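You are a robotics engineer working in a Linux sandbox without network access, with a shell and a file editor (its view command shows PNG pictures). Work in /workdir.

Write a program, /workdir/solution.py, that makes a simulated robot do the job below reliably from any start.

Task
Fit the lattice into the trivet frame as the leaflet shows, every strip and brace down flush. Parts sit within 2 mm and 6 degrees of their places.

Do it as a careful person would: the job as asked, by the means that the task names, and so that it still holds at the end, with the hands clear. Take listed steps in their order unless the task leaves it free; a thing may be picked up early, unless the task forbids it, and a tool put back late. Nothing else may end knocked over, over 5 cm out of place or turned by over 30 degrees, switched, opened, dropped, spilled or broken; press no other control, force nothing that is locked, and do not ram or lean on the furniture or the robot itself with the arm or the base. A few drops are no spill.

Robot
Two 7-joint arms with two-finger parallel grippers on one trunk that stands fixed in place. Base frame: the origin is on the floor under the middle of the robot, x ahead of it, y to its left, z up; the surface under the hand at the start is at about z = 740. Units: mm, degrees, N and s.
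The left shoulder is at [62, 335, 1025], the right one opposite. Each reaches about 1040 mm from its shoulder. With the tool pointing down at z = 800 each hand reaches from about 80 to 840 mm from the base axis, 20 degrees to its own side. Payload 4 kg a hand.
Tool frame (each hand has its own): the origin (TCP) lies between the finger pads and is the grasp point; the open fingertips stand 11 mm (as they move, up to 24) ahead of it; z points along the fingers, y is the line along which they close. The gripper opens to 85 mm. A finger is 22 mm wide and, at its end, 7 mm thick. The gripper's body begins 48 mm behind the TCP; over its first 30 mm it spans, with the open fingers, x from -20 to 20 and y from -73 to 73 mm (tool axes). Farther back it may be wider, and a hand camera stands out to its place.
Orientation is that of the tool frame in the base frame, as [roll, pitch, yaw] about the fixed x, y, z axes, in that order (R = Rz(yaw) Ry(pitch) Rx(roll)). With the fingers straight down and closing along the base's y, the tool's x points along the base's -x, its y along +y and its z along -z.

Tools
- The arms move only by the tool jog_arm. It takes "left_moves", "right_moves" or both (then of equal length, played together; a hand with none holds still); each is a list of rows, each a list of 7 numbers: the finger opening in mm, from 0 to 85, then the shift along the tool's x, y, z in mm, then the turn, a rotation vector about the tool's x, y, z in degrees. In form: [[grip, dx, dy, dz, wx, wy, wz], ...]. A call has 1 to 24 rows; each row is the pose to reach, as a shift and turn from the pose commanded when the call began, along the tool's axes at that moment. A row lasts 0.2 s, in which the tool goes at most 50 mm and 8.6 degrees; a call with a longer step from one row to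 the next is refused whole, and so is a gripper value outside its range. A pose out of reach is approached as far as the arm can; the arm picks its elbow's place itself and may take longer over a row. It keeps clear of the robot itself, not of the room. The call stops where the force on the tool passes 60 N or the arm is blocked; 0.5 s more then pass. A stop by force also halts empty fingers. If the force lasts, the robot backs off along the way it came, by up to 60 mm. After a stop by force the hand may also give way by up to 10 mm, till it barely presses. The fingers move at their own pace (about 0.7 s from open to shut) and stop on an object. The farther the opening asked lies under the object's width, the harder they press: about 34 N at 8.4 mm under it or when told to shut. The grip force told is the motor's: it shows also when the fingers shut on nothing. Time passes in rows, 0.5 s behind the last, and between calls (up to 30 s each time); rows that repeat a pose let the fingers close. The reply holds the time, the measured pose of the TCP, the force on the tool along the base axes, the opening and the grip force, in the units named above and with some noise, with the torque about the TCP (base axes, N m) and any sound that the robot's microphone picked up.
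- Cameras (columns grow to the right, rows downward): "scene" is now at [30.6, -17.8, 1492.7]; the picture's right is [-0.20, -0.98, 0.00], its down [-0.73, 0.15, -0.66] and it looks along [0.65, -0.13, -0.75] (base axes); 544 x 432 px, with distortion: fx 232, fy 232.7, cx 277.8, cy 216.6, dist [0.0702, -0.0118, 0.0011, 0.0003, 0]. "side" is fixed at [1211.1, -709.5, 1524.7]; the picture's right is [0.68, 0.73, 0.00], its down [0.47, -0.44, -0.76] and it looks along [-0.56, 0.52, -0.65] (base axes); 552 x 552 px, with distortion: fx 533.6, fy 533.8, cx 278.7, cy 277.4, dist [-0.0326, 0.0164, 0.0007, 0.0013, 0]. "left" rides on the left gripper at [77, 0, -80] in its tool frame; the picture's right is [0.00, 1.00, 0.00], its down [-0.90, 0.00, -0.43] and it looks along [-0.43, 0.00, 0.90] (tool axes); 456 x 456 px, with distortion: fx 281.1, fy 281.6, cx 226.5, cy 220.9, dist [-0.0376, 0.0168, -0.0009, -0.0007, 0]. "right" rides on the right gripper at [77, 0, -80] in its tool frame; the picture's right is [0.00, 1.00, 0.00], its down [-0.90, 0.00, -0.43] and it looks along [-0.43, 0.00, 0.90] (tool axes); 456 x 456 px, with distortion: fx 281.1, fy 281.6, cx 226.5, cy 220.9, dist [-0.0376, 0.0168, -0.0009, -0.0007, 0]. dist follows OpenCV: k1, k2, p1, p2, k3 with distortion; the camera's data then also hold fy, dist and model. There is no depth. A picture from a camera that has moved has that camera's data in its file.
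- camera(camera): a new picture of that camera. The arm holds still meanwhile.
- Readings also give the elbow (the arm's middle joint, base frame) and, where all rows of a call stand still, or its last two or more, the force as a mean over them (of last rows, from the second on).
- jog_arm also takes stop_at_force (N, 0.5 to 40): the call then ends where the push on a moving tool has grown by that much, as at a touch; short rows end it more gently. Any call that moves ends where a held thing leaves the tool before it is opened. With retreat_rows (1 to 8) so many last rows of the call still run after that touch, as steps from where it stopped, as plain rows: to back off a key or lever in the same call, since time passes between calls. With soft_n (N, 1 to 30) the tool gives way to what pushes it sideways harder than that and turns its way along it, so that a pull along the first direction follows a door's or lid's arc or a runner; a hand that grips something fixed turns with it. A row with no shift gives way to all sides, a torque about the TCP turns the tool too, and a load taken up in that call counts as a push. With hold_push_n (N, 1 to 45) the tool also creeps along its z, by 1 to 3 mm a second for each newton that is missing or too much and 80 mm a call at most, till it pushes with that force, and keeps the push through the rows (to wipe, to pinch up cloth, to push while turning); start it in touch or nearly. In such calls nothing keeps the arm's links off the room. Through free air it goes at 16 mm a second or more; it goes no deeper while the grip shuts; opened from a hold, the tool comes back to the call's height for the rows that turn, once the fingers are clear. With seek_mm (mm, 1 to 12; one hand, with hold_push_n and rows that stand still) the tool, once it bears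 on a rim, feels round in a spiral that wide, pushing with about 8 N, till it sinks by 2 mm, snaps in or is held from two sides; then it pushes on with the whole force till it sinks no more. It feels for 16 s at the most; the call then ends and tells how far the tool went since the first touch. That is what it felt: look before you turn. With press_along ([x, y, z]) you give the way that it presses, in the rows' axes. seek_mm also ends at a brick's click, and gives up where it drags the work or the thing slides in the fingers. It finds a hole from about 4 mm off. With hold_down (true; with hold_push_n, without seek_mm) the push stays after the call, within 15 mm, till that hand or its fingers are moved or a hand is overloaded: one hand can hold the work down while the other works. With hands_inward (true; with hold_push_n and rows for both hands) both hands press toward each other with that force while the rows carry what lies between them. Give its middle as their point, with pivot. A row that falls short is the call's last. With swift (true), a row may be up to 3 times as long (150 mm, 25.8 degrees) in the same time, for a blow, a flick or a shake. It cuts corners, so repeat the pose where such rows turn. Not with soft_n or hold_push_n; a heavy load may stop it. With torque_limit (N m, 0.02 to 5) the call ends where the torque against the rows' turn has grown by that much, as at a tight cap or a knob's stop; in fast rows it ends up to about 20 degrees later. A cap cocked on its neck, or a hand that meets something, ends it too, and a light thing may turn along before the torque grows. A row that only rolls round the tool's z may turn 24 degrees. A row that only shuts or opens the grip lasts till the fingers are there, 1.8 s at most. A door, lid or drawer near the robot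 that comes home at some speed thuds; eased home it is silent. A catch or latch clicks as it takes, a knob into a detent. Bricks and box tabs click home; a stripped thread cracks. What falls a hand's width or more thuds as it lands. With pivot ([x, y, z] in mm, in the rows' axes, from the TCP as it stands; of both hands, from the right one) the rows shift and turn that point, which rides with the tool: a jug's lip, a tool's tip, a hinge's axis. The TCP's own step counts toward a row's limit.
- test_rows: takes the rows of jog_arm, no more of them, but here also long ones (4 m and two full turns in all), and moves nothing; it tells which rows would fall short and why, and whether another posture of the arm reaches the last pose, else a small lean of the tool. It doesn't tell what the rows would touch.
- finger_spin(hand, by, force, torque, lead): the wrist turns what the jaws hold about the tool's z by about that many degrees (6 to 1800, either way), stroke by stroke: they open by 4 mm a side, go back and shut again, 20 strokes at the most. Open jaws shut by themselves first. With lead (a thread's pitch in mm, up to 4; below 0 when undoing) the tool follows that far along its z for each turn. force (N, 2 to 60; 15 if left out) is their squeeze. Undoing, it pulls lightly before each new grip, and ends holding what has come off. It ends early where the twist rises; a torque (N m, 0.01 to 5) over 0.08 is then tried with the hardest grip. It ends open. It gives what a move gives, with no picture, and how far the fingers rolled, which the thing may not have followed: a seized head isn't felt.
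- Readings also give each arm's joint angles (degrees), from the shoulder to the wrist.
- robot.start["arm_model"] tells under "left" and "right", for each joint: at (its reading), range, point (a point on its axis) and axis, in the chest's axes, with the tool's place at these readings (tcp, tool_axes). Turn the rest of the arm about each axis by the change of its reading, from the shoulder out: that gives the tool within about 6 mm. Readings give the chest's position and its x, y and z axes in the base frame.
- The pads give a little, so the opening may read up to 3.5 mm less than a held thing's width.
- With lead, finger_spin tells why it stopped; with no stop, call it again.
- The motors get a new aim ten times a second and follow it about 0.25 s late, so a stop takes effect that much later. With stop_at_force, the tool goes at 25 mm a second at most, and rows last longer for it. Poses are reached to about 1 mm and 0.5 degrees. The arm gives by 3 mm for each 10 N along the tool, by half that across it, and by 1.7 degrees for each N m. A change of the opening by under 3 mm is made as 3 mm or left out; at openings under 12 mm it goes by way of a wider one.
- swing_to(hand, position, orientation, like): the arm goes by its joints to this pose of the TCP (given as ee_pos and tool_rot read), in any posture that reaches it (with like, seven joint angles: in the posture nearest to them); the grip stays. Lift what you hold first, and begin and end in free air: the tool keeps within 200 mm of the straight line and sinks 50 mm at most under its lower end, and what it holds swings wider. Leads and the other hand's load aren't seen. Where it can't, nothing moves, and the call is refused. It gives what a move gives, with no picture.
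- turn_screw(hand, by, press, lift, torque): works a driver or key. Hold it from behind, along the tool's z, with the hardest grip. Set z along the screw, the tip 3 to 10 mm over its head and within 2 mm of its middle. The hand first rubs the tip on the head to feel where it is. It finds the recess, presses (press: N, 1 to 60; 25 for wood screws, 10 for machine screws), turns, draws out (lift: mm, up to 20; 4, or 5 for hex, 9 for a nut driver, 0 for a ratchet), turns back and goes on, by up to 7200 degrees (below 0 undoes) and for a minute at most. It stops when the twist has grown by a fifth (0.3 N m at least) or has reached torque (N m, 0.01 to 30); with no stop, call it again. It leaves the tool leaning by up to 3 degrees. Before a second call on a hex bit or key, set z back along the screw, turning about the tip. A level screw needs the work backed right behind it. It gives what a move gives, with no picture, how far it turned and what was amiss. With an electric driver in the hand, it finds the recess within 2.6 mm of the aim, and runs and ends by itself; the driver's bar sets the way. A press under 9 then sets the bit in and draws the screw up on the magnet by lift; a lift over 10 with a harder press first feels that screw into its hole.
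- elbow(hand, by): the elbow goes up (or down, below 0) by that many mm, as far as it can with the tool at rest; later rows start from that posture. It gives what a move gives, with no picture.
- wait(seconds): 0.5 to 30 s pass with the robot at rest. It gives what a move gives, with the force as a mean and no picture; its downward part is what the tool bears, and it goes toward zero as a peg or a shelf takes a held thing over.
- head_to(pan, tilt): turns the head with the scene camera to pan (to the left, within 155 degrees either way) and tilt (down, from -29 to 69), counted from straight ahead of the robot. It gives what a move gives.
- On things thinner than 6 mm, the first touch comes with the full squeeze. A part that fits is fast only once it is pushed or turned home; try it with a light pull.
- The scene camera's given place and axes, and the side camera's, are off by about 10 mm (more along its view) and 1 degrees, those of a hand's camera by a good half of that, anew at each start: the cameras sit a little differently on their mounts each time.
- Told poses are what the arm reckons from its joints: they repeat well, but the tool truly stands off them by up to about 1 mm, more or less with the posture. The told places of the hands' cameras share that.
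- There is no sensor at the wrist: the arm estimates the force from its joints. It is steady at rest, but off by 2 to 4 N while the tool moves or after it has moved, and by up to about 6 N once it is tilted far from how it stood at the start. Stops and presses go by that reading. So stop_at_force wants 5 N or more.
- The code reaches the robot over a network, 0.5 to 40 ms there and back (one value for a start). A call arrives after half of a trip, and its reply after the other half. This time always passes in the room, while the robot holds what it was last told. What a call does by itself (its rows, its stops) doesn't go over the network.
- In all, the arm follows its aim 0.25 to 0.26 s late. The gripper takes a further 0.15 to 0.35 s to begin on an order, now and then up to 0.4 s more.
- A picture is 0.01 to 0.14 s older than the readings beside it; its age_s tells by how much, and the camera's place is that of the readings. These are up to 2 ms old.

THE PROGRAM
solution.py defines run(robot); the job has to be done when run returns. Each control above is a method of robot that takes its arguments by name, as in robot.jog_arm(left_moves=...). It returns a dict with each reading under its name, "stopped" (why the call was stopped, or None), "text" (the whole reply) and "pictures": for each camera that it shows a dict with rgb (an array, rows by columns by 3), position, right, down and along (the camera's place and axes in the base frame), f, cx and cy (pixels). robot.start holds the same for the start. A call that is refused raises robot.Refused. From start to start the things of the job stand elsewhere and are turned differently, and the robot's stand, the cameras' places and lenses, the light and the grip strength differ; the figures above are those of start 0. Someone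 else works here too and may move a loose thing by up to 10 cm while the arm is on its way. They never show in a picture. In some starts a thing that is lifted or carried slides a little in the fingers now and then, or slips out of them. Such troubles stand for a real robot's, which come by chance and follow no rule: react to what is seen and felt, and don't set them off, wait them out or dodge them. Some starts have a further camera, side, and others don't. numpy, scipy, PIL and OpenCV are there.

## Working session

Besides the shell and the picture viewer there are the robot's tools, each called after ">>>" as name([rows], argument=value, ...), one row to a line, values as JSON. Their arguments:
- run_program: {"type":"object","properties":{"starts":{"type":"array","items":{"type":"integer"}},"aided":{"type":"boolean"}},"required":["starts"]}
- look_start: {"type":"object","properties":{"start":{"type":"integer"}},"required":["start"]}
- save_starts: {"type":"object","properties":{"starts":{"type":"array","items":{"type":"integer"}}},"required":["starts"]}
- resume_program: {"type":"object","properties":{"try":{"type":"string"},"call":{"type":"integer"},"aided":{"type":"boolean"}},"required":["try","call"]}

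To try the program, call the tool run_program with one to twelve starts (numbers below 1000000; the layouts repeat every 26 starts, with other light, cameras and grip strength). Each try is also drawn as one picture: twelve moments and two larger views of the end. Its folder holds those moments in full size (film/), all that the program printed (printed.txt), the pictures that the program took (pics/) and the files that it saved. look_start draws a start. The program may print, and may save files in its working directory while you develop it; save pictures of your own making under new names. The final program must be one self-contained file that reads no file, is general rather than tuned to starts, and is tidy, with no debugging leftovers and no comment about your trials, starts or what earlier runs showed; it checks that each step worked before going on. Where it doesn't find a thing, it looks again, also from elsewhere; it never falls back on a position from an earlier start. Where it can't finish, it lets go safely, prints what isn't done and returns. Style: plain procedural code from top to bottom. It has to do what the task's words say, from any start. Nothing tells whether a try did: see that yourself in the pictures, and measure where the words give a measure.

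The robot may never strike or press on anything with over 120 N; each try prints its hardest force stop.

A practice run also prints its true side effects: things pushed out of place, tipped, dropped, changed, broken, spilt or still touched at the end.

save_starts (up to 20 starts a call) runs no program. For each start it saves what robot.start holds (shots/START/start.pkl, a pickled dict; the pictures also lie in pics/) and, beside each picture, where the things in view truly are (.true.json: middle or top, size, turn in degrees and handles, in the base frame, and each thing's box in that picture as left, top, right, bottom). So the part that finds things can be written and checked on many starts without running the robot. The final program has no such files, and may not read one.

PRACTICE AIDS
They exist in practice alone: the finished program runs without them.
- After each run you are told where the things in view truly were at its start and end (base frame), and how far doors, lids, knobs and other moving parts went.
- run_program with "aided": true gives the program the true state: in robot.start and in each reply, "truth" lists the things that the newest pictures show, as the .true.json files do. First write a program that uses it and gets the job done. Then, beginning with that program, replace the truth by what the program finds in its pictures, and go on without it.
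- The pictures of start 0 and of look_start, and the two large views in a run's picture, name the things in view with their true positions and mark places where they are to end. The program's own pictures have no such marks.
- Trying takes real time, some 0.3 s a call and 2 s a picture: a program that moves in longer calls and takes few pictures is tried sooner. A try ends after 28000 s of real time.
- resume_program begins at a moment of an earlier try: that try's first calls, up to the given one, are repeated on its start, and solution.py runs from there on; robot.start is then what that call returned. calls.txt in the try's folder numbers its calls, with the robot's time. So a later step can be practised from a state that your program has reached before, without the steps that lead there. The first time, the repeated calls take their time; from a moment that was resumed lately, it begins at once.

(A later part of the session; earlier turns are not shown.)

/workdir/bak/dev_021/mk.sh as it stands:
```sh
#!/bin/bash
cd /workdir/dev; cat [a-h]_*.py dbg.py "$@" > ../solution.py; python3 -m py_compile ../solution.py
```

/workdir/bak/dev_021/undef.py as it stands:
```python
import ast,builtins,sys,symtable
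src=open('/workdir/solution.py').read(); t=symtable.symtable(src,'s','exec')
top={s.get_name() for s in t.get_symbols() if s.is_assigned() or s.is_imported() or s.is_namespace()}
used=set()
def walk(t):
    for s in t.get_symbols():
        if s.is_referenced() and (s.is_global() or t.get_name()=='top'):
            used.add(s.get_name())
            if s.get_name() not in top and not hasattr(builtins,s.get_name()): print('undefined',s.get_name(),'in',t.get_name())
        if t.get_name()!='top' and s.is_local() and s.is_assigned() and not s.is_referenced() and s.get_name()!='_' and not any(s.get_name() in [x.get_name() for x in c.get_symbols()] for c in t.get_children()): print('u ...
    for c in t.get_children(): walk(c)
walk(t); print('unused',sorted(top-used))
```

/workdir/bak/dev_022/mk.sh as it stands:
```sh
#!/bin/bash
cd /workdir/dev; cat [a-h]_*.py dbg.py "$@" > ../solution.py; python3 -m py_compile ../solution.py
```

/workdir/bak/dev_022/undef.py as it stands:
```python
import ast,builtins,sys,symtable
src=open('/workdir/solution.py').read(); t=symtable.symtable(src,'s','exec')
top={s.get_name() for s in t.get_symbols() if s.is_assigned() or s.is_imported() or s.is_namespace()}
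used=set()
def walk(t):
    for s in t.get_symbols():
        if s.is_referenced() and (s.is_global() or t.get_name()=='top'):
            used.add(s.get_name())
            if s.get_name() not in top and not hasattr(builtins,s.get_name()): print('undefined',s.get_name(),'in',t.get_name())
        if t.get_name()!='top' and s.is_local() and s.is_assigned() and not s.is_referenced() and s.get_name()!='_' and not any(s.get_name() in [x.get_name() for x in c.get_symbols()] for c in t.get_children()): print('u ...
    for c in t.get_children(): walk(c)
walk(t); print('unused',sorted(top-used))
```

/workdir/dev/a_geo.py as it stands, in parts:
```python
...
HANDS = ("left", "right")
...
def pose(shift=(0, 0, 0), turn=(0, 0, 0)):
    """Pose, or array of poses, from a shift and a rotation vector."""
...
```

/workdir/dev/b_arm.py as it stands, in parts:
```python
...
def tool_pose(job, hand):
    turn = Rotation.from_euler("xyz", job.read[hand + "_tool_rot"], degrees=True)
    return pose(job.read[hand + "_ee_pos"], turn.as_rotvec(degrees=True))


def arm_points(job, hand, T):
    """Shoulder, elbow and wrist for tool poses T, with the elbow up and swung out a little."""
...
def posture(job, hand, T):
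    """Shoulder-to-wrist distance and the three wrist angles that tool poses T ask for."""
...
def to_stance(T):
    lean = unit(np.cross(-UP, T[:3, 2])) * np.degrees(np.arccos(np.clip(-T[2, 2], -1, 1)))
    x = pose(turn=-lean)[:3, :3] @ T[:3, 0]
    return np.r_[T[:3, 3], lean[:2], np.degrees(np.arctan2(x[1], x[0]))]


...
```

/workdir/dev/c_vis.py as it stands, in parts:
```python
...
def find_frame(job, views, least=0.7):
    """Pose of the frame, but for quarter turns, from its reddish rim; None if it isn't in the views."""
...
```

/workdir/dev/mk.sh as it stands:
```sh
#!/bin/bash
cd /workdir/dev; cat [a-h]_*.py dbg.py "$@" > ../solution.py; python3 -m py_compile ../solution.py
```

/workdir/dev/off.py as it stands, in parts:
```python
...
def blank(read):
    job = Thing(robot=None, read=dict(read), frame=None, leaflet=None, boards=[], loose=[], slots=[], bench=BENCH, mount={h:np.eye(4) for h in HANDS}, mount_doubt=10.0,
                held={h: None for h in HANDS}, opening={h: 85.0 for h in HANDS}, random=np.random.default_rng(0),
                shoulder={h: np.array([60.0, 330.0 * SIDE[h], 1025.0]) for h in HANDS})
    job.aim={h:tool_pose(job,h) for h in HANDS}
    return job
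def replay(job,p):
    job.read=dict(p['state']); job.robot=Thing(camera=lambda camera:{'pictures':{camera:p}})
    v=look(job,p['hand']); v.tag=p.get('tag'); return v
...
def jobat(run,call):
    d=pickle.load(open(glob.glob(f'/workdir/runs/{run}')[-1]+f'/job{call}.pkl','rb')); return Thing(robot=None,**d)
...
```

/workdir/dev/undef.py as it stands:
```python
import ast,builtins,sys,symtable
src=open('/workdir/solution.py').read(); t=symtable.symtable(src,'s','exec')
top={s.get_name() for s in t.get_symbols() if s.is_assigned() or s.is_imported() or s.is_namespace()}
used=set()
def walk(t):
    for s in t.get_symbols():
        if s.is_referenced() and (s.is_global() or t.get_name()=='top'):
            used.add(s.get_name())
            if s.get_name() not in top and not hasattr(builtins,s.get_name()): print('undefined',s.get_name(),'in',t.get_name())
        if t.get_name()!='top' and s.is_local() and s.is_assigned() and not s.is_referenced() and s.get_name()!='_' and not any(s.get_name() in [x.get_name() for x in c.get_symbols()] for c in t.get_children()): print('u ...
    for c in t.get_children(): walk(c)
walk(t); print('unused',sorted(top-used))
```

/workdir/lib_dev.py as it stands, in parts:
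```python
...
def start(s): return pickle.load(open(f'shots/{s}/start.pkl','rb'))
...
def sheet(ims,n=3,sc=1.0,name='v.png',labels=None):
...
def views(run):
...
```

```bash
cd /workdir && grep -vE "^-- |elbow|rose|  frame|  work|cand|trace" runs/025_start25/log.txt | cut -c1-170 | head -60
```

```text
PICK brace [828.41 149.96 749.16] left 24.7 56.0 [   0.      2.08   14.01  114.04 -114.04   24.24] 12.0
  last look 0 0.94 62 [ 0.08 -0.    0.    0.    0.   -0.21]
  closed 55.8 56.0 F=[0.6, 1.4, -0.9] w=55.8 ff=20.1
HAND OVER left [680.69 114.7  918.96] [ 0.24 -0.97  0.09] [ -2.54   0.   -22.18   0.     6.     0.  ] 0.6
  held [1] 0.94 115 [-0.14 -0.02  0.72 -0.42  0.06 -0.  ]
  held [2] 0.88 60 [-0.2   1.21 -0.79  0.28 -0.01  0.05]
  closed 4.8 5.0 F=[0.9, 4.0, -3.6] w=4.8 ff=40.4
INSERT brace right [ 69. -23.]
  held [3, 4] 0.93 150 [-0.88  0.2  -0.15 -0.05  0.48  0.06]
  held [5, 6] 0.9 147 [-0.28  0.11  0.3   0.09  0.67 -0.06]
  seated [7, 8] 0.0 0.9 0.94 [-0.84  0.57]
NUDGE brace [590.3  210.55 742.66] left [-19.37  29.1    0.  ] [-29.12  39.89   0.  ] [ 593.56  205.64  769.29    0.     -0.   -105.  ]
  last look 9 0.98 110 [-0.05  0.03 -0.18  0.    0.1   0.01]
  bearing -0.22073311062808898 F=[-1.1, 1.1, 5.2] w=0.0 ff=32.5
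  drawn -0.42073311062813445 F=[2.0, -1.4, 3.7] w=0.0 ff=33.0 [ 1.22 -1.31 -2.58  0.4   0.1   0.2 ]
inspect brace [566.48 242.05 742.66] 79.5 [ 0.  1. -0.] 0.9 14
PICK brace [566.48 242.05 742.66] right 32.8 56.0 [  0.    17.67 -13.93  28.19 -28.19  86.76] 12.0
  last look 15 0.98 165 [ 0.45 -0.04 -0.77 -0.02 -0.05  0.01]
  closed 55.8 56.0 F=[-1.3, 1.4, 0.2] w=55.8 ff=16.5
HAND OVER right [625.87  83.3  885.38] [-0.09  0.87 -0.48] [   8.32    0.     20.85   -0.   -160.     -0.  ] 7.9
  held [16] 0.82 111 [ 0.48  3.41 -1.25 -0.09  0.29 -0.02]
  held [17] 0.89 62 [-1.38 -2.53 -0.02  0.58 -0.02 -0.1 ]
  closed 4.8 5.0 F=[-1.8, 2.9, 1.8] w=4.8 ff=40.3
INSERT brace left [ 23. -69.]
  held [18, 19] 0.81 76 [ 0.33  0.25  1.08 -0.11  1.46  0.04]
  held [20, 21] 0.83 72 [ 0.24  0.   -0.51 -0.01  0.34 -0.  ]
  seated [22, 23] 8.0 8.5 0.94 [0.33 0.07]
FLUSH 8 0.87[-0.1 -0.5] 0.90[ 0.3 -0.4] 0.95[ 0.3 -0.4] 0.97[0.1 0.1] 0.92[0.3 0. ] 0.94[0.2 0.2] 0.92[0.2 0.1] 0.93[-0.3  0.5] 0.90[0.3 0.1] 0.91[0.3 0.2] 0.91[-0.   0.3
DRAG [681.76 -76.4  740.16] [708.46 -89.82 740.16] right 1.2111557095996501 [69.   96.   40.38]
  closed 13.9 14 F=[-1.5, 1.6, -0.5] w=13.9 ff=42.4
  dragged F=[-8.7, 3.6, 1.4] w=13.9 ff=42.8 [ 3.72 -3.89  0.04  0.4  -0.   -0.09]
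```

```bash
cd /workdir && export OMP_NUM_THREADS=1 && bash dev/mk.sh && python3 dev/undef.py; rm -rf bak/dev_026; cp -r dev bak/dev_026
```

```text
unused local wall in build_shapes
unused local step in build_slots
unused local sx in build_slots
unused local detour in plan_route
unused local arm_doubt in solve_mounts
unused local around in nearest_views
unused local blockers in identify
unused local swing in identify
unused local across_it in side_directions
unused local turns in seats_of
unused local grips in placing_costs
unused local above in plan_nudge
unused local T in plan_frame_place
unused local supply in plan_frame_place
unused local __init__ in Counting
unused local __getattr__ in Counting
unused ['_JOB', 'build_grips', 'os', 'restore', 'run']
```

>>> run_program(starts=[8,13,16,19,22,23,76,77])

```text
start 8: the program ran to its end; ended at 388 s after 207 calls; force stops 0; side effects: none; picture: runs/026_start8/film.png
truly, at the start (base frame, mm): trivet frame middle [709.0, 32.0, 754.0], turned -2.0 degrees; bearer strip middle [755.0, -245.0, 760.0], turned 90.0 degrees; cross strip middle [623.0, -245.0, 760.0], turned 90.0 degrees; bearer strip middle [711.0, -245.0, 760.0], turned 90.0 degrees; cross strip middle [579.0, -245.0, 760.0], turned 90.0 degrees; bearer strip middle [667.0, -245.0, 760.0], turned 90.0 degrees; cross strip middle [535.0, -245.0, 760.0], turned 90.0 degrees; cherry brace middle [735.0, 242.0, 760.0], turned 90.0 degrees; cherry brace middle [622.0, 266.0, 760.0], turned -130.0 degrees; cherry brace middle [679.0, 405.0, 742.0], turned 179.0 degrees; cherry brace middle [562.0, 195.0, 760.0], turned 18.0 degrees; cherry brace middle [717.0, 348.0, 760.0], turned -73.0 degrees; cherry brace middle [785.0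, 342.0, 749.0], turned 67.0 degrees; cherry brace middle [606.0, 318.0, 760.0], turned -134.0 degrees; cherry brace middle [589.0, 382.0, 760.0], turned -100.0 degrees; trivet leaflet middle [397.0, 104.0, 873.0], turned 93.0 degrees
truly, at the end (base frame, mm): trivet frame middle [709.0, 32.0, 754.0], turned -2.0 degrees; bearer strip middle [755.0, -245.0, 760.0], turned 90.0 degrees; cross strip middle [623.0, -245.0, 760.0], turned 90.0 degrees; bearer strip middle [711.0, -245.0, 760.0], turned 90.0 degrees; cross strip middle [579.0, -245.0, 760.0], turned 90.0 degrees; bearer strip middle [667.0, -245.0, 760.0], turned 90.0 degrees; cross strip middle [535.0, -245.0, 760.0], turned 90.0 degrees; cherry brace middle [735.0, 242.0, 760.0], turned 90.0 degrees; cherry brace middle [622.0, 266.0, 760.0], turned -130.0 degrees; cherry brace middle [679.0, 405.0, 742.0], turned 179.0 degrees; cherry brace middle [562.0, 195.0, 760.0], turned 18.0 degrees; cherry brace middle [717.0, 348.0, 760.0], turned -73.0 degrees; cherry brace middle [785.0, 342.0, 749.0], turned 67.0 degrees; cherry brace middle [606.0, 318.0, 760.0], turned -134.0 degrees; cherry brace middle [589.0, 382.0, 760.0], turned -100.0 degrees; blue cloth middle [377.0, 458.0, 759.0], its own corners [[423.0, 411.0, 741.0], [466.0, 482.0, 759.0], [284.0, 501.0, 741.0], [287.0, 357.0, 741.0]], 27% lying open
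Trouble: the left hand did not arrive: None.
Trouble: the left hand did not arrive: None.
Trouble: the left hand did not arrive: None.
Trouble: the left hand did not arrive: None.
Trouble: the left hand did not arrive: None.
Trouble: the left hand did not arrive: None.
Trouble: the left hand did not arrive: None.
Trouble: the left hand did not arrive: None.
Trouble: the left hand did not arrive: None.
Trouble: the left hand did not arrive: None.
Trouble: the left hand did not arrive: None.
Trouble: the left hand did not arrive: None.
Trouble: no clear way to the side for the left hand.
Not done: still to fit are 3 x bearer, 3 x cross, 8 x brace.

start 13: the program ran to its end; ended at 1297 s after 915 calls; force stops 0; side effects: none; picture: runs/026_start13/film.png
truly, at the start (base frame, mm): trivet frame middle [689.0, 34.0, 754.0], turned -19.0 degrees; bearer strip middle [755.0, -245.0, 760.0], turned 90.0 degrees; cross strip middle [623.0, -245.0, 760.0], turned 90.0 degrees; bearer strip middle [711.0, -245.0, 760.0], turned 90.0 degrees; cross strip middle [579.0, -245.0, 760.0], turned 90.0 degrees; bearer strip middle [667.0, -245.0, 760.0], turned 90.0 degrees; cross strip middle [535.0, -245.0, 760.0], turned 90.0 degrees; cherry brace middle [759.0, 305.0, 749.0], turned -87.0 degrees; cherry brace middle [692.0, 295.0, 760.0], turned -169.0 degrees; cherry brace middle [611.0, 367.0, 760.0], turned 156.0 degrees; cherry brace middle [735.0, 210.0, 760.0], turned -20.0 degrees; cherry brace middle [721.0, 344.0, 760.0], turned 95.0 degrees; cherry brace middle [618.0, 289.0, 760.0], turned -114.0 degrees; cherry brace middle [754.0, 382.0, 749.0], turned -88.0 degrees; cherry brace middle [572.0, 330.0, 760.0], turned 95.0 degrees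; trivet leaflet middle [399.0, 78.0, 873.0], turned 90.0 degrees
truly, at the end (base frame, mm): trivet frame middle [684.0, 34.0, 754.0], turned -18.0 degrees; bearer strip middle [698.0, 78.0, 759.0], turned -18.0 degrees; cross strip middle [727.0, 19.0, 759.0], turned 72.0 degrees; bearer strip middle [684.0, 34.0, 759.0], turned -18.0 degrees; cross strip middle [684.0, 34.0, 759.0], turned -108.0 degrees; bearer strip middle [669.0, -10.0, 759.0], turned -18.0 degrees; cross strip middle [640.0, 49.0, 759.0], turned -108.0 degrees; cherry brace middle [741.0, -10.0, 759.0], turned 27.0 degrees; cherry brace middle [683.0, -39.0, 759.0], turned -153.0 degrees; cherry brace middle [626.0, 77.0, 759.0], turned 27.0 degrees; cherry brace middle [611.0, 34.0, 759.0], turned -64.0 degrees; cherry brace middle [684.0, 107.0, 759.0], turned 27.0 degrees; cherry brace middle [640.0, -24.0, 759.0], turned -64.0 degrees; cherry brace middle [757.0, 34.0, 759.0], turned 116.0 degrees; cherry brace middle [727.0, 92.0, 759.0], turned 116.0 degrees; blue cloth middle [377.0, 458.0, 759.0], its own corners [[423.0, 411.0, 741.0], [466.0, 482.0, 759.0], [284.0, 501.0, 741.0], [287.0, 357.0, 741.0]], 27% lying open
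Done: all strips and braces sit flush in the frame.

start 16: the program ran to its end; ended at 1587 s after 1103 calls; force stops 0; side effects: none; picture: runs/026_start16/film.png
truly, at the start (base frame, mm): trivet frame middle [761.0, -23.0, 754.0], turned -60.0 degrees; bearer strip middle [755.0, -295.0, 760.0], turned 90.0 degrees; cross strip middle [623.0, -295.0, 760.0], turned 90.0 degrees; bearer strip middle [711.0, -295.0, 760.0], turned 90.0 degrees; cross strip middle [579.0, -295.0, 760.0], turned 90.0 degrees; bearer strip middle [667.0, -295.0, 760.0], turned 90.0 degrees; cross strip middle [534.0, -202.0, 760.0], turned -89.0 degrees; cherry brace middle [750.0, 318.0, 760.0], turned -86.0 degrees; cherry brace middle [685.0, 192.0, 760.0], turned 90.0 degrees; cherry brace middle [642.0, 225.0, 760.0], turned 1.0 degrees; cherry brace middle [567.0, 244.0, 753.0], turned -48.0 degrees; cherry brace middle [606.0, 305.0, 760.0], turned -56.0 degrees; cherry brace middle [662.0, 355.0, 749.0], turned -4.0 degrees; cherry brace middle [779.0, 243.0, 742.0], turned -78.0 degrees; cherry brace middle [585.0, 355.0, 749.0], turned 169.0 degrees; brace board middle [660.0, 240.0, 748.0], turned 90.0 degrees
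truly, at the end (base frame, mm): trivet frame middle [756.0, -23.0, 754.0], turned -60.0 degrees; bearer strip middle [716.0, -46.0, 759.0], turned 120.0 degrees; cross strip middle [733.0, 17.0, 759.0], turned -150.0 degrees; bearer strip middle [796.0, 0.0, 759.0], turned 120.0 degrees; cross strip middle [756.0, -23.0, 759.0], turned -150.0 degrees; bearer strip middle [756.0, -23.0, 759.0], turned 120.0 degrees; cross strip middle [779.0, -63.0, 759.0], turned 30.0 degrees; cherry brace middle [742.0, 48.0, 759.0], turned -15.0 degrees; cherry brace middle [811.0, -71.0, 759.0], turned 75.0 degrees; cherry brace middle [770.0, -94.0, 759.0], turned -15.0 degrees; cherry brace middle [702.0, 25.0, 759.0], turned 74.0 degrees; cherry brace middle [708.0, -77.0, 759.0], turned -15.0 degrees; cherry brace middle [828.0, -8.0, 759.0], turned -105.0 degrees; cherry brace middle [685.0, -37.0, 759.0], turned -106.0 degrees; cherry brace middle [805.0, 31.0, 759.0], turned -16.0 degrees; blue cloth middle [377.0, 408.0, 759.0], its own corners [[423.0, 361.0, 741.0], [466.0, 432.0, 759.0], [284.0, 451.0, 741.0], [287.0, 307.0, 741.0]], 27% lying open
Trouble: the cross did not go in.
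Trouble: a part slipped out of the left hand.
Trouble: the brace has slid too far in the fingers.
Trouble: a part slipped out of the right hand.
Done: all strips and braces sit flush in the frame.

start 19: the program ran to its end; ended at 2425 s after 1561 calls; force stops 0; side effects: none; picture: runs/026_start19/film.png
truly, at the start (base frame, mm): trivet frame middle [759.0, -130.0, 754.0], turned -164.0 degrees; bearer strip middle [755.0, -395.0, 760.0], turned 90.0 degrees; cross strip middle [608.0, -410.0, 760.0], turned -91.0 degrees; bearer strip middle [711.0, -395.0, 760.0], turned 90.0 degrees; cross strip middle [579.0, -395.0, 760.0], turned 90.0 degrees; bearer strip middle [667.0, -395.0, 760.0], turned 90.0 degrees; cross strip middle [534.0, -349.0, 760.0], turned -91.0 degrees; cherry brace middle [748.0, 157.0, 760.0], turned -154.0 degrees; cherry brace middle [685.0, 92.0, 760.0], turned 90.0 degrees; cherry brace middle [609.0, 188.0, 760.0], turned 76.0 degrees; cherry brace middle [537.0, 180.0, 742.0], turned -109.0 degrees; cherry brace middle [733.0, 221.0, 760.0], turned 164.0 degrees; cherry brace middle [680.0, 147.0, 760.0], turned 12.0 degrees; cherry brace middle [635.0, 188.0, 760.0], turned 90.0 degrees; cherry brace middle [591.0, 253.0, 742.0], turned -3.0 degrees; strip board middle [645.0, -395.0, 748.0], turned 90.0 degrees
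truly, at the end (base frame, mm): trivet frame middle [754.0, -129.0, 754.0], turned -164.0 degrees; bearer strip middle [766.0, -173.0, 759.0], turned -164.0 degrees; cross strip middle [798.0, -116.0, 759.0], turned -75.0 degrees; bearer strip middle [742.0, -85.0, 759.0], turned -164.0 degrees; cross strip middle [754.0, -129.0, 759.0], turned 105.0 degrees; bearer strip middle [754.0, -129.0, 759.0], turned -164.0 degrees; cross strip middle [710.0, -141.0, 759.0], turned -74.0 degrees; cherry brace middle [694.0, -170.0, 759.0], turned 151.0 degrees; cherry brace middle [713.0, -69.0, 759.0], turned 60.0 degrees; cherry brace middle [750.0, -202.0, 759.0], turned -30.0 degrees; cherry brace middle [795.0, -189.0, 759.0], turned -120.0 degrees; cherry brace middle [758.0, -57.0, 759.0], turned 151.0 degrees; cherry brace middle [815.0, -88.0, 759.0], turned -29.0 degrees; cherry brace middle [682.0, -125.0, 759.0], turned 61.0 degrees; cherry brace middle [827.0, -132.0, 759.0], turned 61.0 degrees; strip board middle [645.0, -395.0, 748.0], turned 90.0 degrees
Trouble: the frame or the leaflet was not found.
Trouble: the frame or the leaflet was not found.
Trouble: the frame or the leaflet was not found.
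Trouble: the frame or the leaflet was not found.
Trouble: the frame or the leaflet was not found.
Trouble: the frame or the leaflet was not found.
Trouble: the frame or the leaflet was not found.
Trouble: the frame or the leaflet was not found.
Done: all strips and braces sit flush in the frame.

start 22: the program ran to its end; ended at 1417 s after 1043 calls; force stops 1, the hardest at 60 N; side effects: none; picture: runs/026_start22/film.png
truly, at the start (base frame, mm): trivet frame middle [730.0, -111.0, 754.0], turned -86.0 degrees; bearer strip middle [755.0, -395.0, 760.0], turned 90.0 degrees; cross strip middle [623.0, -395.0, 760.0], turned 90.0 degrees; bearer strip middle [711.0, -395.0, 760.0], turned 90.0 degrees; cross strip middle [661.0, -272.0, 749.0], turned 178.0 degrees; bearer strip middle [667.0, -395.0, 760.0], turned 90.0 degrees; cross strip middle [497.0, -456.0, 758.0], turned -41.0 degrees; cherry brace middle [753.0, 91.0, 760.0], turned -92.0 degrees; cherry brace middle [688.0, 217.0, 760.0], turned -161.0 degrees; cherry brace middle [666.0, 134.0, 760.0], turned 4.0 degrees; cherry brace middle [588.0, 65.0, 760.0], turned 37.0 degrees; cherry brace middle [600.0, 136.0, 760.0], turned -85.0 degrees; cherry brace middle [720.0, 249.0, 749.0], turned 178.0 degrees; cherry brace middle [635.0, 188.0, 760.0], turned 90.0 degrees; cherry brace middle [556.0, 177.0, 760.0], turned 130.0 degrees; trivet leaflet middle [390.0, -41.0, 873.0], turned 89.0 degrees
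truly, at the end (base frame, mm): trivet frame middle [723.0, -109.0, 754.0], turned -86.0 degrees; bearer strip middle [723.0, -109.0, 759.0], turned 94.0 degrees; cross strip middle [723.0, -109.0, 759.0], turned -176.0 degrees; bearer strip middle [769.0, -106.0, 759.0], turned 94.0 degrees; cross strip middle [720.0, -63.0, 759.0], turned -176.0 degrees; bearer strip middle [678.0, -112.0, 759.0], turned 94.0 degrees; cross strip middle [726.0, -155.0, 759.0], turned 4.0 degrees; cherry brace middle [654.0, -91.0, 759.0], turned 49.0 degrees; cherry brace middle [742.0, -39.0, 759.0], turned 139.0 degrees; cherry brace middle [705.0, -180.0, 759.0], turned -42.0 degrees; cherry brace middle [790.0, -82.0, 759.0], turned 139.0 degrees; cherry brace middle [794.0, -127.0, 759.0], turned 49.0 degrees; cherry brace middle [696.0, -42.0, 759.0], turned -131.0 degrees; cherry brace middle [656.0, -137.0, 759.0], turned 139.0 degrees; cherry brace middle [751.0, -176.0, 759.0], turned -131.0 degrees; strip board middle [645.0, -395.0, 748.0], turned 90.0 degrees
Trouble: a part slipped out of the left hand.
Trouble: a part slipped out of the left hand.
Trouble: the left hand was stopped: stopped in row 21 (left hand): the force on the tool passed its limit at 60 N (the readings are from after the stop); the commanded pose is now the measured one.
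Trouble: the brace does not sit in the fingers as it should.
Trouble: a part slipped out of the right hand.
Done: all strips and braces sit flush in the frame.

start 23: the program ran to its end; ended at 1367 s after 999 calls; force stops 0; side effects: none; picture: runs/026_start23/film.png
truly, at the start (base frame, mm): trivet frame middle [765.0, 39.0, 754.0], turned 166.0 degrees; bearer strip middle [755.0, -245.0, 760.0], turned 90.0 degrees; cross strip middle [623.0, -245.0, 760.0], turned 90.0 degrees; bearer strip middle [711.0, -245.0, 760.0], turned 90.0 degrees; cross strip middle [579.0, -245.0, 760.0], turned 90.0 degrees; bearer strip middle [667.0, -245.0, 760.0], turned 90.0 degrees; cross strip middle [552.0, -328.0, 760.0], turned -95.0 degrees; cherry brace middle [757.0, 321.0, 760.0], turned 48.0 degrees; cherry brace middle [694.0, 300.0, 760.0], turned 179.0 degrees; cherry brace middle [596.0, 320.0, 760.0], turned 155.0 degrees; cherry brace middle [581.0, 229.0, 760.0], turned -16.0 degrees; cherry brace middle [727.0, 380.0, 760.0], turned -35.0 degrees; cherry brace middle [684.0, 347.0, 760.0], turned 86.0 degrees; cherry brace middle [776.0, 400.0, 749.0], turned 99.0 degrees; cherry brace middle [704.0, 185.0, 742.0], turned -4.0 degrees; trivet leaflet middle [396.0, 49.0, 873.0], turned 89.0 degrees
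truly, at the end (base frame, mm): trivet frame middle [758.0, 39.0, 754.0], turned 167.0 degrees; bearer strip middle [747.0, -6.0, 759.0], turned -13.0 degrees; cross strip middle [802.0, 29.0, 759.0], turned -103.0 degrees; bearer strip middle [768.0, 84.0, 759.0], turned -13.0 degrees; cross strip middle [757.0, 39.0, 759.0], turned -103.0 degrees; bearer strip middle [757.0, 39.0, 759.0], turned -13.0 degrees; cross strip middle [713.0, 50.0, 759.0], turned 77.0 degrees; cherry brace middle [696.0, 77.0, 759.0], turned 32.0 degrees; cherry brace middle [796.0, 101.0, 759.0], turned 121.0 degrees; cherry brace middle [685.0, 33.0, 759.0], turned 122.0 degrees; cherry brace middle [751.0, 111.0, 759.0], turned -148.0 degrees; cherry brace middle [764.0, -33.0, 759.0], turned -148.0 degrees; cherry brace middle [720.0, -23.0, 759.0], turned 122.0 degrees; cherry brace middle [819.0, 1.0, 759.0], turned -148.0 degrees; cherry brace middle [830.0, 45.0, 759.0], turned -58.0 degrees; blue cloth middle [377.0, 458.0, 759.0], its own corners [[423.0, 411.0, 741.0], [466.0, 482.0, 759.0], [284.0, 501.0, 741.0], [287.0, 357.0, 741.0]], 27% lying open
Trouble: the bearer did not go in.
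Done: all strips and braces sit flush in the frame.

start 76: the program ran to its end; ended at 1314 s after 953 calls; force stops 0; side effects: none; picture: runs/026_start76/film.png
truly, at the start (base frame, mm): trivet frame middle [720.0, -19.0, 754.0], turned -74.0 degrees; bearer strip middle [755.0, -295.0, 760.0], turned 90.0 degrees; cross strip middle [623.0, -295.0, 760.0], turned 90.0 degrees; bearer strip middle [711.0, -295.0, 760.0], turned 90.0 degrees; cross strip middle [579.0, -295.0, 760.0], turned 90.0 degrees; bearer strip middle [660.0, -271.0, 760.0], turned -74.0 degrees; cross strip middle [535.0, -295.0, 760.0], turned 90.0 degrees; cherry brace middle [735.0, 192.0, 760.0], turned 90.0 degrees; cherry brace middle [780.0, 186.0, 742.0], turned 80.0 degrees; cherry brace middle [663.0, 308.0, 760.0], turned 88.0 degrees; cherry brace middle [691.0, 161.0, 760.0], turned 12.0 degrees; cherry brace middle [612.0, 361.0, 748.0], turned 130.0 degrees; cherry brace middle [707.0, 333.0, 760.0], turned -76.0 degrees; cherry brace middle [617.0, 247.0, 760.0], turned -100.0 degrees; cherry brace middle [556.0, 235.0, 760.0], turned 50.0 degrees; trivet leaflet middle [392.0, -6.0, 873.0], turned 89.0 degrees
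truly, at the end (base frame, mm): trivet frame middle [716.0, -16.0, 754.0], turned -75.0 degrees; bearer strip middle [671.0, -28.0, 759.0], turned 105.0 degrees; cross strip middle [704.0, 28.0, 759.0], turned -165.0 degrees; bearer strip middle [760.0, -4.0, 759.0], turned -75.0 degrees; cross strip middle [716.0, -16.0, 759.0], turned -165.0 degrees; bearer strip middle [716.0, -16.0, 759.0], turned -75.0 degrees; cross strip middle [728.0, -60.0, 759.0], turned -165.0 degrees; cherry brace middle [676.0, 44.0, 759.0], turned 59.0 degrees; cherry brace middle [776.0, 24.0, 759.0], turned 150.0 degrees; cherry brace middle [720.0, 57.0, 759.0], turned 150.0 degrees; cherry brace middle [789.0, -20.0, 759.0], turned 60.0 degrees; cherry brace middle [644.0, -12.0, 759.0], turned -120.0 degrees; cherry brace middle [655.0, -56.0, 759.0], turned -30.0 degrees; cherry brace middle [711.0, -88.0, 759.0], turned -30.0 degrees; cherry brace middle [756.0, -76.0, 759.0], turned 61.0 degrees; blue cloth middle [377.0, 408.0, 759.0], its own corners [[423.0, 361.0, 741.0], [466.0, 432.0, 759.0], [284.0, 451.0, 741.0], [287.0, 307.0, 741.0]], 27% lying open
Done: all strips and braces sit flush in the frame.

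start 77: the program ran to its end; ended at 1279 s after 902 calls; force stops 0; side effects: none; picture: runs/026_start77/film.png
truly, at the start (base frame, mm): trivet frame middle [709.0, -91.0, 754.0], turned 96.0 degrees; bearer strip middle [805.0, -345.0, 760.0], turned 90.0 degrees; cross strip middle [673.0, -345.0, 760.0], turned 90.0 degrees; bearer strip middle [761.0, -345.0, 760.0], turned 90.0 degrees; cross strip middle [629.0, -345.0, 760.0], turned 90.0 degrees; bearer strip middle [717.0, -345.0, 760.0], turned 90.0 degrees; cross strip middle [546.0, -399.0, 758.0], turned -128.0 degrees; cherry brace middle [785.0, 142.0, 760.0], turned 90.0 degrees; cherry brace middle [828.0, 150.0, 749.0], turned 86.0 degrees; cherry brace middle [761.0, 233.0, 760.0], turned -104.0 degrees; cherry brace middle [590.0, 211.0, 742.0], turned -101.0 degrees; cherry brace middle [741.0, 176.0, 760.0], turned 173.0 degrees; cherry brace middle [741.0, 318.0, 749.0], turned 132.0 degrees; cherry brace middle [809.0, 255.0, 760.0], turned 98.0 degrees; cherry brace middle [711.0, 69.0, 742.0], turned -160.0 degrees; trivet leaflet middle [444.0, -66.0, 873.0], turned 91.0 degrees
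truly, at the end (base frame, mm): trivet frame middle [705.0, -88.0, 754.0], turned 96.0 degrees; bearer strip middle [751.0, -83.0, 759.0], turned 96.0 degrees; cross strip middle [705.0, -88.0, 759.0], turned -175.0 degrees; bearer strip middle [660.0, -92.0, 759.0], turned 96.0 degrees; cross strip middle [710.0, -134.0, 759.0], turned -174.0 degrees; bearer strip middle [705.0, -88.0, 759.0], turned 96.0 degrees; cross strip middle [701.0, -42.0, 759.0], turned -174.0 degrees; cherry brace middle [722.0, -17.0, 759.0], turned 141.0 degrees; cherry brace middle [776.0, -104.0, 759.0], turned 50.0 degrees; cherry brace middle [735.0, -154.0, 759.0], turned 50.0 degrees; cherry brace middle [772.0, -58.0, 759.0], turned -40.0 degrees; cherry brace middle [639.0, -117.0, 759.0], turned 140.0 degrees; cherry brace middle [689.0, -159.0, 759.0], turned 141.0 degrees; cherry brace middle [676.0, -21.0, 759.0], turned 51.0 degrees; cherry brace middle [635.0, -71.0, 759.0], turned 50.0 degrees; blue cloth middle [427.0, 358.0, 759.0], its own corners [[473.0, 311.0, 741.0], [516.0, 382.0, 759.0], [334.0, 401.0, 741.0], [337.0, 257.0, 741.0]], 27% lying open
Trouble: the brace has slid too far in the fingers.
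Done: all strips and braces sit flush in the frame.
```

```bash
cd /workdir && head -60 runs/026_start8/log.txt | grep -v cand | cut -c1-170; head -c 1500 runs/026_start8/calls.txt
```

```text
-- call 0 t 0.0 cpu 1 MB 100
  elbow left 56
    rose 54 [ 0.16 -0.38  0.   -0.    0.    0.1 ] 1.7 None
  elbow left 15
    rose 11 [ 0.09 -0.18  0.1   0.   -0.   -0.  ] 1.2 None
mount 6 [0.5 0.5 0.4 0.8 0.8 0.9] [-2.38 -1.5   6.33  0.32  0.27 -0.43] [ 2.6  -3.3   2.45 -0.06 -0.87  0.58] [709.52  31.83 740.01] -2.2983445998490812
leaflet 0.78 [493.04 105.11] 3
  elbow left 21
    rose 0 [ 0.12  0.28 -0.28 -0.    0.    0.  ] 0.8 None
TROUBLE the left hand did not arrive: None 
-- call 27 t 50.3 cpu 8 MB 177
-- call 27 t 50.3 cpu 8 MB 177
TROUBLE the left hand did not arrive: None 
-- call 31 t 58.4 cpu 8 MB 177
-- call 31 t 58.4 cpu 8 MB 177
  elbow left 64
    rose 62 [-0.3  -0.09  0.4  -0.   -0.    0.  ] 1.9 None
  elbow left 19
    rose 16 [ 0.63 -0.03 -0.5   0.    0.    0.  ] 1.3 None
  elbow left 35
    rose 32 [-0.13  0.06 -0.2  -0.1   0.1  -0.1 ] 1.6 None
  elbow left 36
    rose 19 [ 0.61 -0.35 -0.9   0.1  -0.   -0.1 ] 1.3 None
  elbow left 42
    rose 40 [ 0.05 -0.44 -0.1  -0.    0.   -0.1 ] 1.8 None
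mount 6 [0.5 0.5 0.5 0.4 0.6 0.3] [-2.19 -0.56  6.27  0.42  0.24 -0.45] [ 1.91 -3.29  1.86 -0.05 -0.72  0.59] [709.59  31.83 740.01] -2.2873341975200123
leaflet 0.78 [492.91 104.61] 3
  elbow left 23
    rose 0 [ 0.09 -0.19 -0.08  0.03 -0.03  0.09] 0.8 None
TROUBLE the left hand did not arrive: None 
-- call 62 t 115.0 cpu 15 MB 177
-- call 62 t 115.0 cpu 15 MB 177
TROUBLE the left hand did not arrive: None 
-- call 66 t 123.2 cpu 15 MB 177
-- call 66 t 123.2 cpu 15 MB 177
  elbow left 58
    rose 55 [-0.14  0.02 -0.1   0.    0.1  -0.  ] 1.8 None
  elbow left 19
    rose 16 [ 0.26  0.18 -0.4   0.    0.    0.  ] 1.2 None
  elbow left 37
    rose 35 [-0.13  0.06 -0.5  -0.1  -0.   -0.1 ] 1.7 None
  elbow left 38
    rose 24 [ 0.19  0.05 -0.2   0.   -0.    0.  ] 1.4 None
  elbow left 35
    rose 3 [ 0.08 -0.3   0.1   0.   -0.   -0.1 ] 2.1 None
mount 7 [0.5 0.6 0.6 0.4 0.9 0.8 1.3] [-1.98 -0.82  6.11  0.38  0.2  -0.41] [ 2.59 -3.93  2.44 -0.11 -0.88  0.61] [709.64  31.63 740.01] -2.3218515910906645
leaflet 0.77 [494.63 104.66] 4
  elbow left 22
    rose 0 [ 0.04  0.06 -0.21  0.03  0.07  0.12] 0.8 None
TROUBLE the left hand did not arrive: None 
-- call 97 t 181.3 cpu 22 MB 177
-- call 97 t 181.3 cpu 22 MB 177
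TROUBLE the left hand did not arrive: None 
-- call 101 t 189.2 cpu 22 MB 177
-- call 101 t 189.2 cpu 22 MB 177
  elbow left 60
    rose 56 [ 0.02  0.14 -0.2   0.    0.    0.  ] 1.7 None
  elbow left 22
    rose 17 [ 0.18 -0.26 -0.5  -0.1  -0.1   0.  ] 1.3 None
  elbow left 38
1 1.4 s jog_arm
2 2.5 s jog_arm
3 4.5 s jog_arm
4 6.2 s elbow
5 8.6 s jog_arm
6 10.5 s jog_arm
7 11.7 s elbow
8 11.7 s camera
9 15.0 s jog_arm
10 15.0 s camera
11 18.4 s jog_arm
12 18.4 s camera
13 21.9 s jog_arm
14 21.9 s camera
15 23.9 s jog_arm
16 23.9 s camera
17 27.2 s jog_arm
18 27.2 s camera
19 30.5 s jog_arm
20 30.5 s camera
21 34.1 s jog_arm
22 34.1 s camera
23 43.5 s jog_arm
24 46.4 s jog_arm
25 47.2 s elbow
26 47.2 s camera
27 50.3 s jog_arm
28 51.0 s jog_arm
29 52.5 s jog_arm
30 54.5 s jog_arm
31 58.4 s jog_arm
32 60.1 s jog_arm
33 61.0 s jog_arm
34 61.9 s jog_arm
35 63.8 s elbow
36 64.7 s jog_arm
37 66.8 s jog_arm
38 68.1 s elbow
39 68.1 s camera
40 71.4 s jog_arm
41 73.0 s elbow
42 73.0 s camera
43 76.6 s jog_arm
44 77.9 s elbow
45 77.9 s camera
46 80.8 s jog_arm
47 82.6 s elbow
48 82.6 s camera
49 84.5 s jog_arm
50 84.5 s camera
51 87.9 s jog_arm
52 87.9 s camera
53 91.4 s jog_arm
54 91.4 s camera
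55 94.3 s jog_arm
56 94.3 s camera
57 103.0 s jog_arm
58 107.2 s jog_arm
59 111.3 s jog_arm
60 112.1 s elbow
61 112.1 s camera
62 115.0 s jog_arm
63 115.7 s jog_arm
64 117.2 s jog_arm
65 119.3 s jog_arm
66 123.2 s jog_arm
67 125.0 s jog_arm
68 125.9 s jog_arm
69 126.8 s jog_arm
70 128.6 s elbow
71 129.5 s jog_arm
72 131.6 s jog_arm
73 132.8 s elbow
74 132.8 s camera
75 136.2 s jog_arm
76 137.9 s elbow
77 137.9 s camera
78 141.4 s jog_arm
79 142.8 s elbow
80 142.8 s camera
81 145.7 s jog_arm
82 147.8 s elbow
83 147.9 s camera
84 149.8 s jog_arm
85 149.8 s camera
86 153
```

```bash
cd /workdir && grep -E "^mount|^leaflet|TROUBLE" runs/026_start19/log.txt | cut -c1-200 | head -50
```

```text
TROUBLE the frame or the leaflet was not found 
TROUBLE the frame or the leaflet was not found 
TROUBLE the frame or the leaflet was not found 
TROUBLE the frame or the leaflet was not found 
TROUBLE the frame or the leaflet was not found 
TROUBLE the frame or the leaflet was not found 
TROUBLE the frame or the leaflet was not found 
TROUBLE the frame or the leaflet was not found 
mount 5 [0.6 0.9 0.7 1.  0.5] [-2.63  3.43  1.53 -0.29  0.19 -0.93] [-1.04  4.19 -9.16  0.34  0.02  0.49] [ 759.02 -130.28  739.98] 15.758852588325105
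leaflet 0.75 [ 492.25 -119.02] 0
mount 13 [0.9 1.1 0.8 1.1 0.9 0.6 0.7 0.3 0.6 0.9 0.5 0.7 0.6] [-0.82  1.96  0.81 -0.41 -0.01 -0.85] [-1.42  3.76 -8.8   0.31  0.06  0.5 ] [ 758.88 -130.27  739.78] 15.760488364061102
```

```bash
cd /workdir && export OMP_NUM_THREADS=1 && cat > dev/t30.py <<'E'
exec(open('/workdir/dev/off.py').read())
ps=lib_dev.views('026_start8')
st=lib_dev.start(0)
print({h:[j['range'] for j in (st['arm_model'][h]['joints'] if isinstance(st['arm_model'][h],dict) else st['arm_model'][h])] for h in HANDS})
def show(r,h):
    j=blank(r); T=tool_pose(j,h)
    print(h,r[h+'_joint angles'],to_stance(T).round(),'model',np.round(posture(j,h,T)),'elbow',r[h+'_elbow'],arm_points(j,h,T)[1].round())
for p in ps[:4]+ps[8:9]: show(p['state'],'left')
for c in (27,31,62,66): show(jobat('026_start8',c).read,'left')
print(jobat('026_start8',27).read['text'])
E
python3 dev/t30.py
```

```text
Traceback (most recent call last):
  File "/workdir/dev/t30.py", line 4, in <module>
    print({h:[j['range'] for j in (st['arm_model'][h]['joints'] if isinstance(st['arm_model'][h],dict) else st['arm_model'][h])] for h in HANDS})
                                   ~~~~~~~~~~~~~~~~~~^^^^^^^^^^
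KeyError: 'joints'
```

```bash
cd /workdir && export OMP_NUM_THREADS=1 && cat > dev/t31.py <<'E'
exec(open('/workdir/dev/off.py').read())
ps=lib_dev.views('026_start19')
job=jobat('026_start19',0)
vs=[replay(job,p) for p in ps[:8]]
for v in vs:
    f=find_frame(job,[v],0.0); print(v.hand,f and (round(f.support,2),f.count,f.pose[:3,3].round()))
sheet([v.picture['rgb'] for v in vs],4,0.7)
E
python3 dev/t31.py
```

```text
left None
left (np.float64(0.22), 477, array([636., 128., 752.]))
left None
left (np.float64(0.4), 284, array([781.,  76., 737.]))
right (np.float64(1.0), 417, array([ 759., -126.,  732.]))
right (np.float64(1.0), 361, array([ 756., -128.,  731.]))
right (np.float64(1.0), 487, array([ 758., -132.,  729.]))
right (np.float64(1.0), 421, array([ 760., -130.,  730.]))
```

View /workdir/v.png

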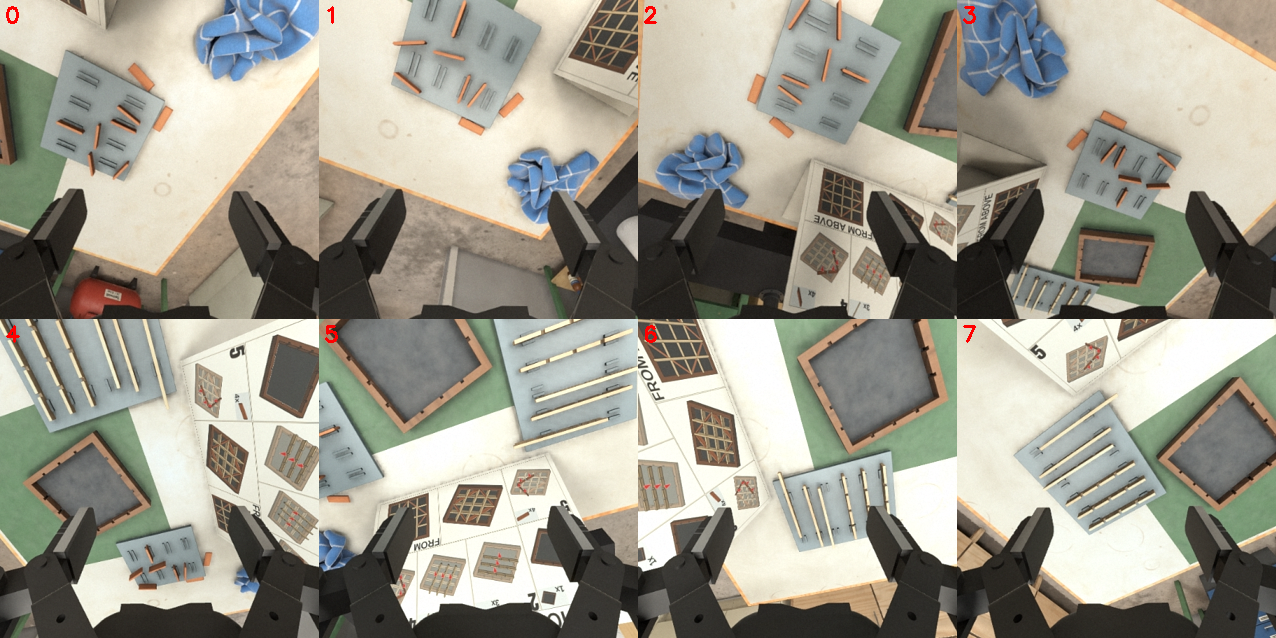

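```bash
cd /workdir && export OMP_NUM_THREADS=1 && python3 - <<'E'
s=open('dev/t30.py').read().split('\n')
s[3]="print({h:st['arm_model'][h]['range'] for h in HANDS})"
open('dev/t30.py','w').write('\n'.join(s))
E
python3 dev/t30.py
```

```text
{'left': [[-175.0, 175.0], [-126.0, 126.0], [-175.0, 175.0], [2.0, 145.0], [-175.0, 175.0], [-117.0, 117.0], [-175.0, 175.0]], 'right': [[-175.0, 175.0], [-126.0, 126.0], [-175.0, 175.0], [2.0, 145.0], [-175.0, 175.0], [-117.0, 117.0], [-175.0, 175.0]]}
left [165.4, -32.3, 136.5, 68.4, 21.6, 87.1, 128.4] [ 560.  230. 1060.   -0.    0. -154.] model [615.  16.  87. 130.] elbow [277.9, 369.9, 1383.1] [ 273.  357. 1387.]
left [171.7, -40.0, 134.6, 56.2, 27.2, 93.1, 37.9] [ 600.  200. 1060.    0.    0.  -66.] model [654.  17.  92.  42.] elbow [325.9, 353.0, 1350.0] [ 313.  328. 1361.]
left [175.3, -41.1, 134.5, 54.0, 27.9, 93.9, -52.2] [ 600.  170. 1060.   -0.    0.   22.] model [660.  17.  92. -48.] elbow [334.0, 336.1, 1345.0] [ 319.  311. 1356.]
left [159.5, -33.9, 136.6, 65.7, 22.6, 88.1, -132.2] [ 580.  291. 1060.   -0.   -0.  114.] model [ 624.   17.   88. -130.] elbow [282.1, 394.8, 1376.1] [ 277.  379. 1382.]
left [175.4, -49.1, 134.3, 76.6, 34.8, 45.9, -133.5] [670.  47. 908. -16. -16.  90.] model [ 585.   16.   43. -123.] elbow [375.0, 339.0, 1304.1] [ 353.  299. 1325.]
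left [175.2, -71.2, 90.7, 73.3, 85.4, 85.1, -89.5] [651.  37. 902.  -4. -16.  20.] model [599.  31.  53. -68.] elbow [456.0, 351.2, 1166.0] [ 352.  255. 1319.]
left [124.3, -55.8, 90.9, 104.7, 57.0, 80.9, -172.7] [479. 381. 914.  -0.  -0. 127.] model [ 465.   22.   56. -141.] elbow [264.1, 607.8, 1267.1] [ 222.  446. 1396.]
left [175.4, -71.5, 90.3, 73.0, 85.8, 85.5, -91.6] [652.  36. 901.  -4. -16.  23.] model [600.  30.  53. -70.] elbow [457.2, 350.2, 1164.0] [ 352.  254. 1318.]
left [124.0, -54.0, 91.9, 104.3, 55.2, 79.8, -171.5] [478. 381. 919.  -0.  -0. 127.] model [ 466.   21.   57. -141.] elbow [258.0, 603.0, 1277.0] [ 219.  445. 1397.]
clock: 50.3
left_ee_pos: [651.2, 36.7, 901.5]
left_tool_rot: [170.4, -13.6, 21.5]
left_contact_force: [0.4, 0.7, -0.8]
left_wrist_torque: [0.13, -0.06, -0.15]
left_grip_width: 85.1
left_finger_force: 0.1
left_joint angles: [175.2, -71.2, 90.7, 73.3, 85.4, 85.1, -89.5]
left_elbow: [456.0, 351.2, 1166.0]
left hand out of reach, approached as far as the arm can: row 12 (row 12: joint 1 at its end (1 is at the shoulder); short by 4.0 mm and 8.0 degrees)
right_ee_pos: [520.4, -539.9, 960.1]
right_tool_rot: [179.8, -0.1, -100.0]
right_contact_force: [-1.4, 0.9, -0.2]
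right_wrist_torque: [-0.02, -0.11, -0.1]
right_grip_width: 85.1
right_finger_force: 0.1
right_joint angles: [-9.6, 31.8, 24.7, 81.7, -13.4, 69.7, -64.3]
right_elbow: [279.9, -373.1, 1381.0]
left joints allow a turn about the tool's z of: [260.0, -80.0]
chest position: [-0.1, -0.2, 1024.7]
chest axes: [[1.0, 0.0, 0.0], [0.0, 1.0, 0.0], [0.0, 0.0, 1.0]]
head pan, tilt: [5.4, 50.7]
```

```bash
cd /workdir && python3 - <<'E'
import lib_dev,os,numpy as np
for s in sorted(map(int,os.listdir('shots'))):
    st=lib_dev.start(s)
    print(s,*[(np.round(st[h+'_joint angles']).astype(int).tolist(),np.round(st[h+'_ee_pos']).astype(int).tolist()) for h in ('left','right')])
E
```

```text
0 ([18, 23, -22, 77, 8, 81, 141], [453, 81, 1054]) ([-38, 30, -75, 81, 29, 91, 145], [468, -276, 1091])
1 ([-32, 44, -68, 81, 40, 82, 145], [547, 307, 983]) ([-16, 16, -50, 88, 12, 82, 146], [420, -187, 1077])
2 ([6, 33, -34, 70, 18, 82, 142], [530, 118, 1026]) ([-24, 33, -59, 90, 29, 74, 141], [492, -231, 989])
3 ([-6, 33, -43, 81, 23, 75, 141], [518, 166, 992]) ([-36, 34, -77, 84, 33, 88, 140], [475, -264, 1060])
4 ([-39, 6, 5, 98, 0, 76, -136], [314, 569, 1057]) ([-3, 18, -40, 80, 12, 85, 143], [435, -148, 1092])
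5 ([-19, 24, -47, 82, 18, 81, 152], [488, 240, 1056]) ([-37, 33, -77, 84, 32, 88, 141], [472, -270, 1068])
6 ([-14, 32, -52, 83, 25, 77, 141], [508, 194, 1007]) ([-20, 30, -57, 80, 25, 84, 144], [497, -218, 1051])
7 ([-34, 32, -68, 92, 30, 77, 142], [474, 268, 1011]) ([22, 22, -16, 74, 6, 85, 143], [454, -78, 1077])
8 ([136, -41, 87, 91, 41, 91, 132], [469, 275, 1045]) ([1, 34, -40, 74, 21, 79, 141], [527, -133, 1011])
9 ([-36, 40, -69, 86, 38, 79, 145], [520, 315, 988]) ([-8, 18, -44, 86, 13, 81, 143], [431, -162, 1068])
10 ([-6, 28, -38, 79, 17, 79, 149], [509, 191, 1034]) ([-31, 36, -57, 84, 30, 76, 152], [531, -316, 987])
11 ([-4, 20, -22, 86, 8, 76, 162], [485, 244, 1037]) ([-31, 33, -71, 85, 31, 84, 140], [484, -247, 1039])
12 ([8, 20, -31, 79, 10, 84, 142], [443, 121, 1077]) ([-35, 30, -74, 81, 29, 90, 144], [474, -266, 1083])
13 ([-26, 34, -70, 81, 32, 86, 138], [493, 228, 1050]) ([-16, 32, -53, 84, 26, 77, 141], [505, -201, 1006])
14 ([-10, 34, -49, 81, 26, 77, 140], [515, 172, 998]) ([-23, 32, -64, 80, 28, 86, 141], [496, -223, 1056])
15 ([-29, 19, -67, 88, 18, 85, 142], [412, 203, 1091]) ([-13, 29, -49, 78, 22, 83, 145], [507, -197, 1047])
16 ([-12, 28, -41, 88, 19, 71, 149], [498, 218, 990]) ([-32, 33, -70, 88, 31, 81, 140], [481, -254, 1026])
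17 ([-26, 6, 16, 97, -2, 77, -138], [328, 553, 1064]) ([-26, 30, -59, 88, 26, 77, 144], [486, -243, 1013])
18 ([-19, 33, -46, 81, 24, 76, 152], [536, 261, 998]) ([-30, 22, -72, 87, 21, 86, 138], [416, -197, 1086])
19 ([5, 29, -27, 74, 13, 80, 149], [522, 151, 1030]) ([26, 31, 54, 81, -25, 81, -151], [537, -386, 1021])
20 ([-26, 33, -69, 80, 31, 87, 139], [493, 229, 1056]) ([-10, 18, -46, 88, 13, 80, 144], [427, -172, 1064])
21 ([-10, 28, -40, 85, 18, 74, 148], [503, 207, 1004]) ([-32, 33, -71, 86, 31, 83, 140], [481, -252, 1037])
22 ([14, 21, -24, 78, 9, 82, 142], [448, 101, 1065]) ([34, 26, 66, 80, -24, 89, -150], [501, -379, 1081])
23 ([-10, 30, -42, 85, 20, 73, 146], [506, 198, 994]) ([-25, 33, -66, 82, 30, 84, 140], [494, -226, 1044])
24 ([-8, 32, -44, 82, 22, 75, 142], [513, 177, 994]) ([-31, 22, -72, 88, 20, 85, 138], [413, -202, 1084])
25 ([-30, 25, 12, 85, -6, 70, -137], [432, 623, 991]) ([-46, 36, -87, 90, 36, 88, 139], [453, -301, 1054])
```

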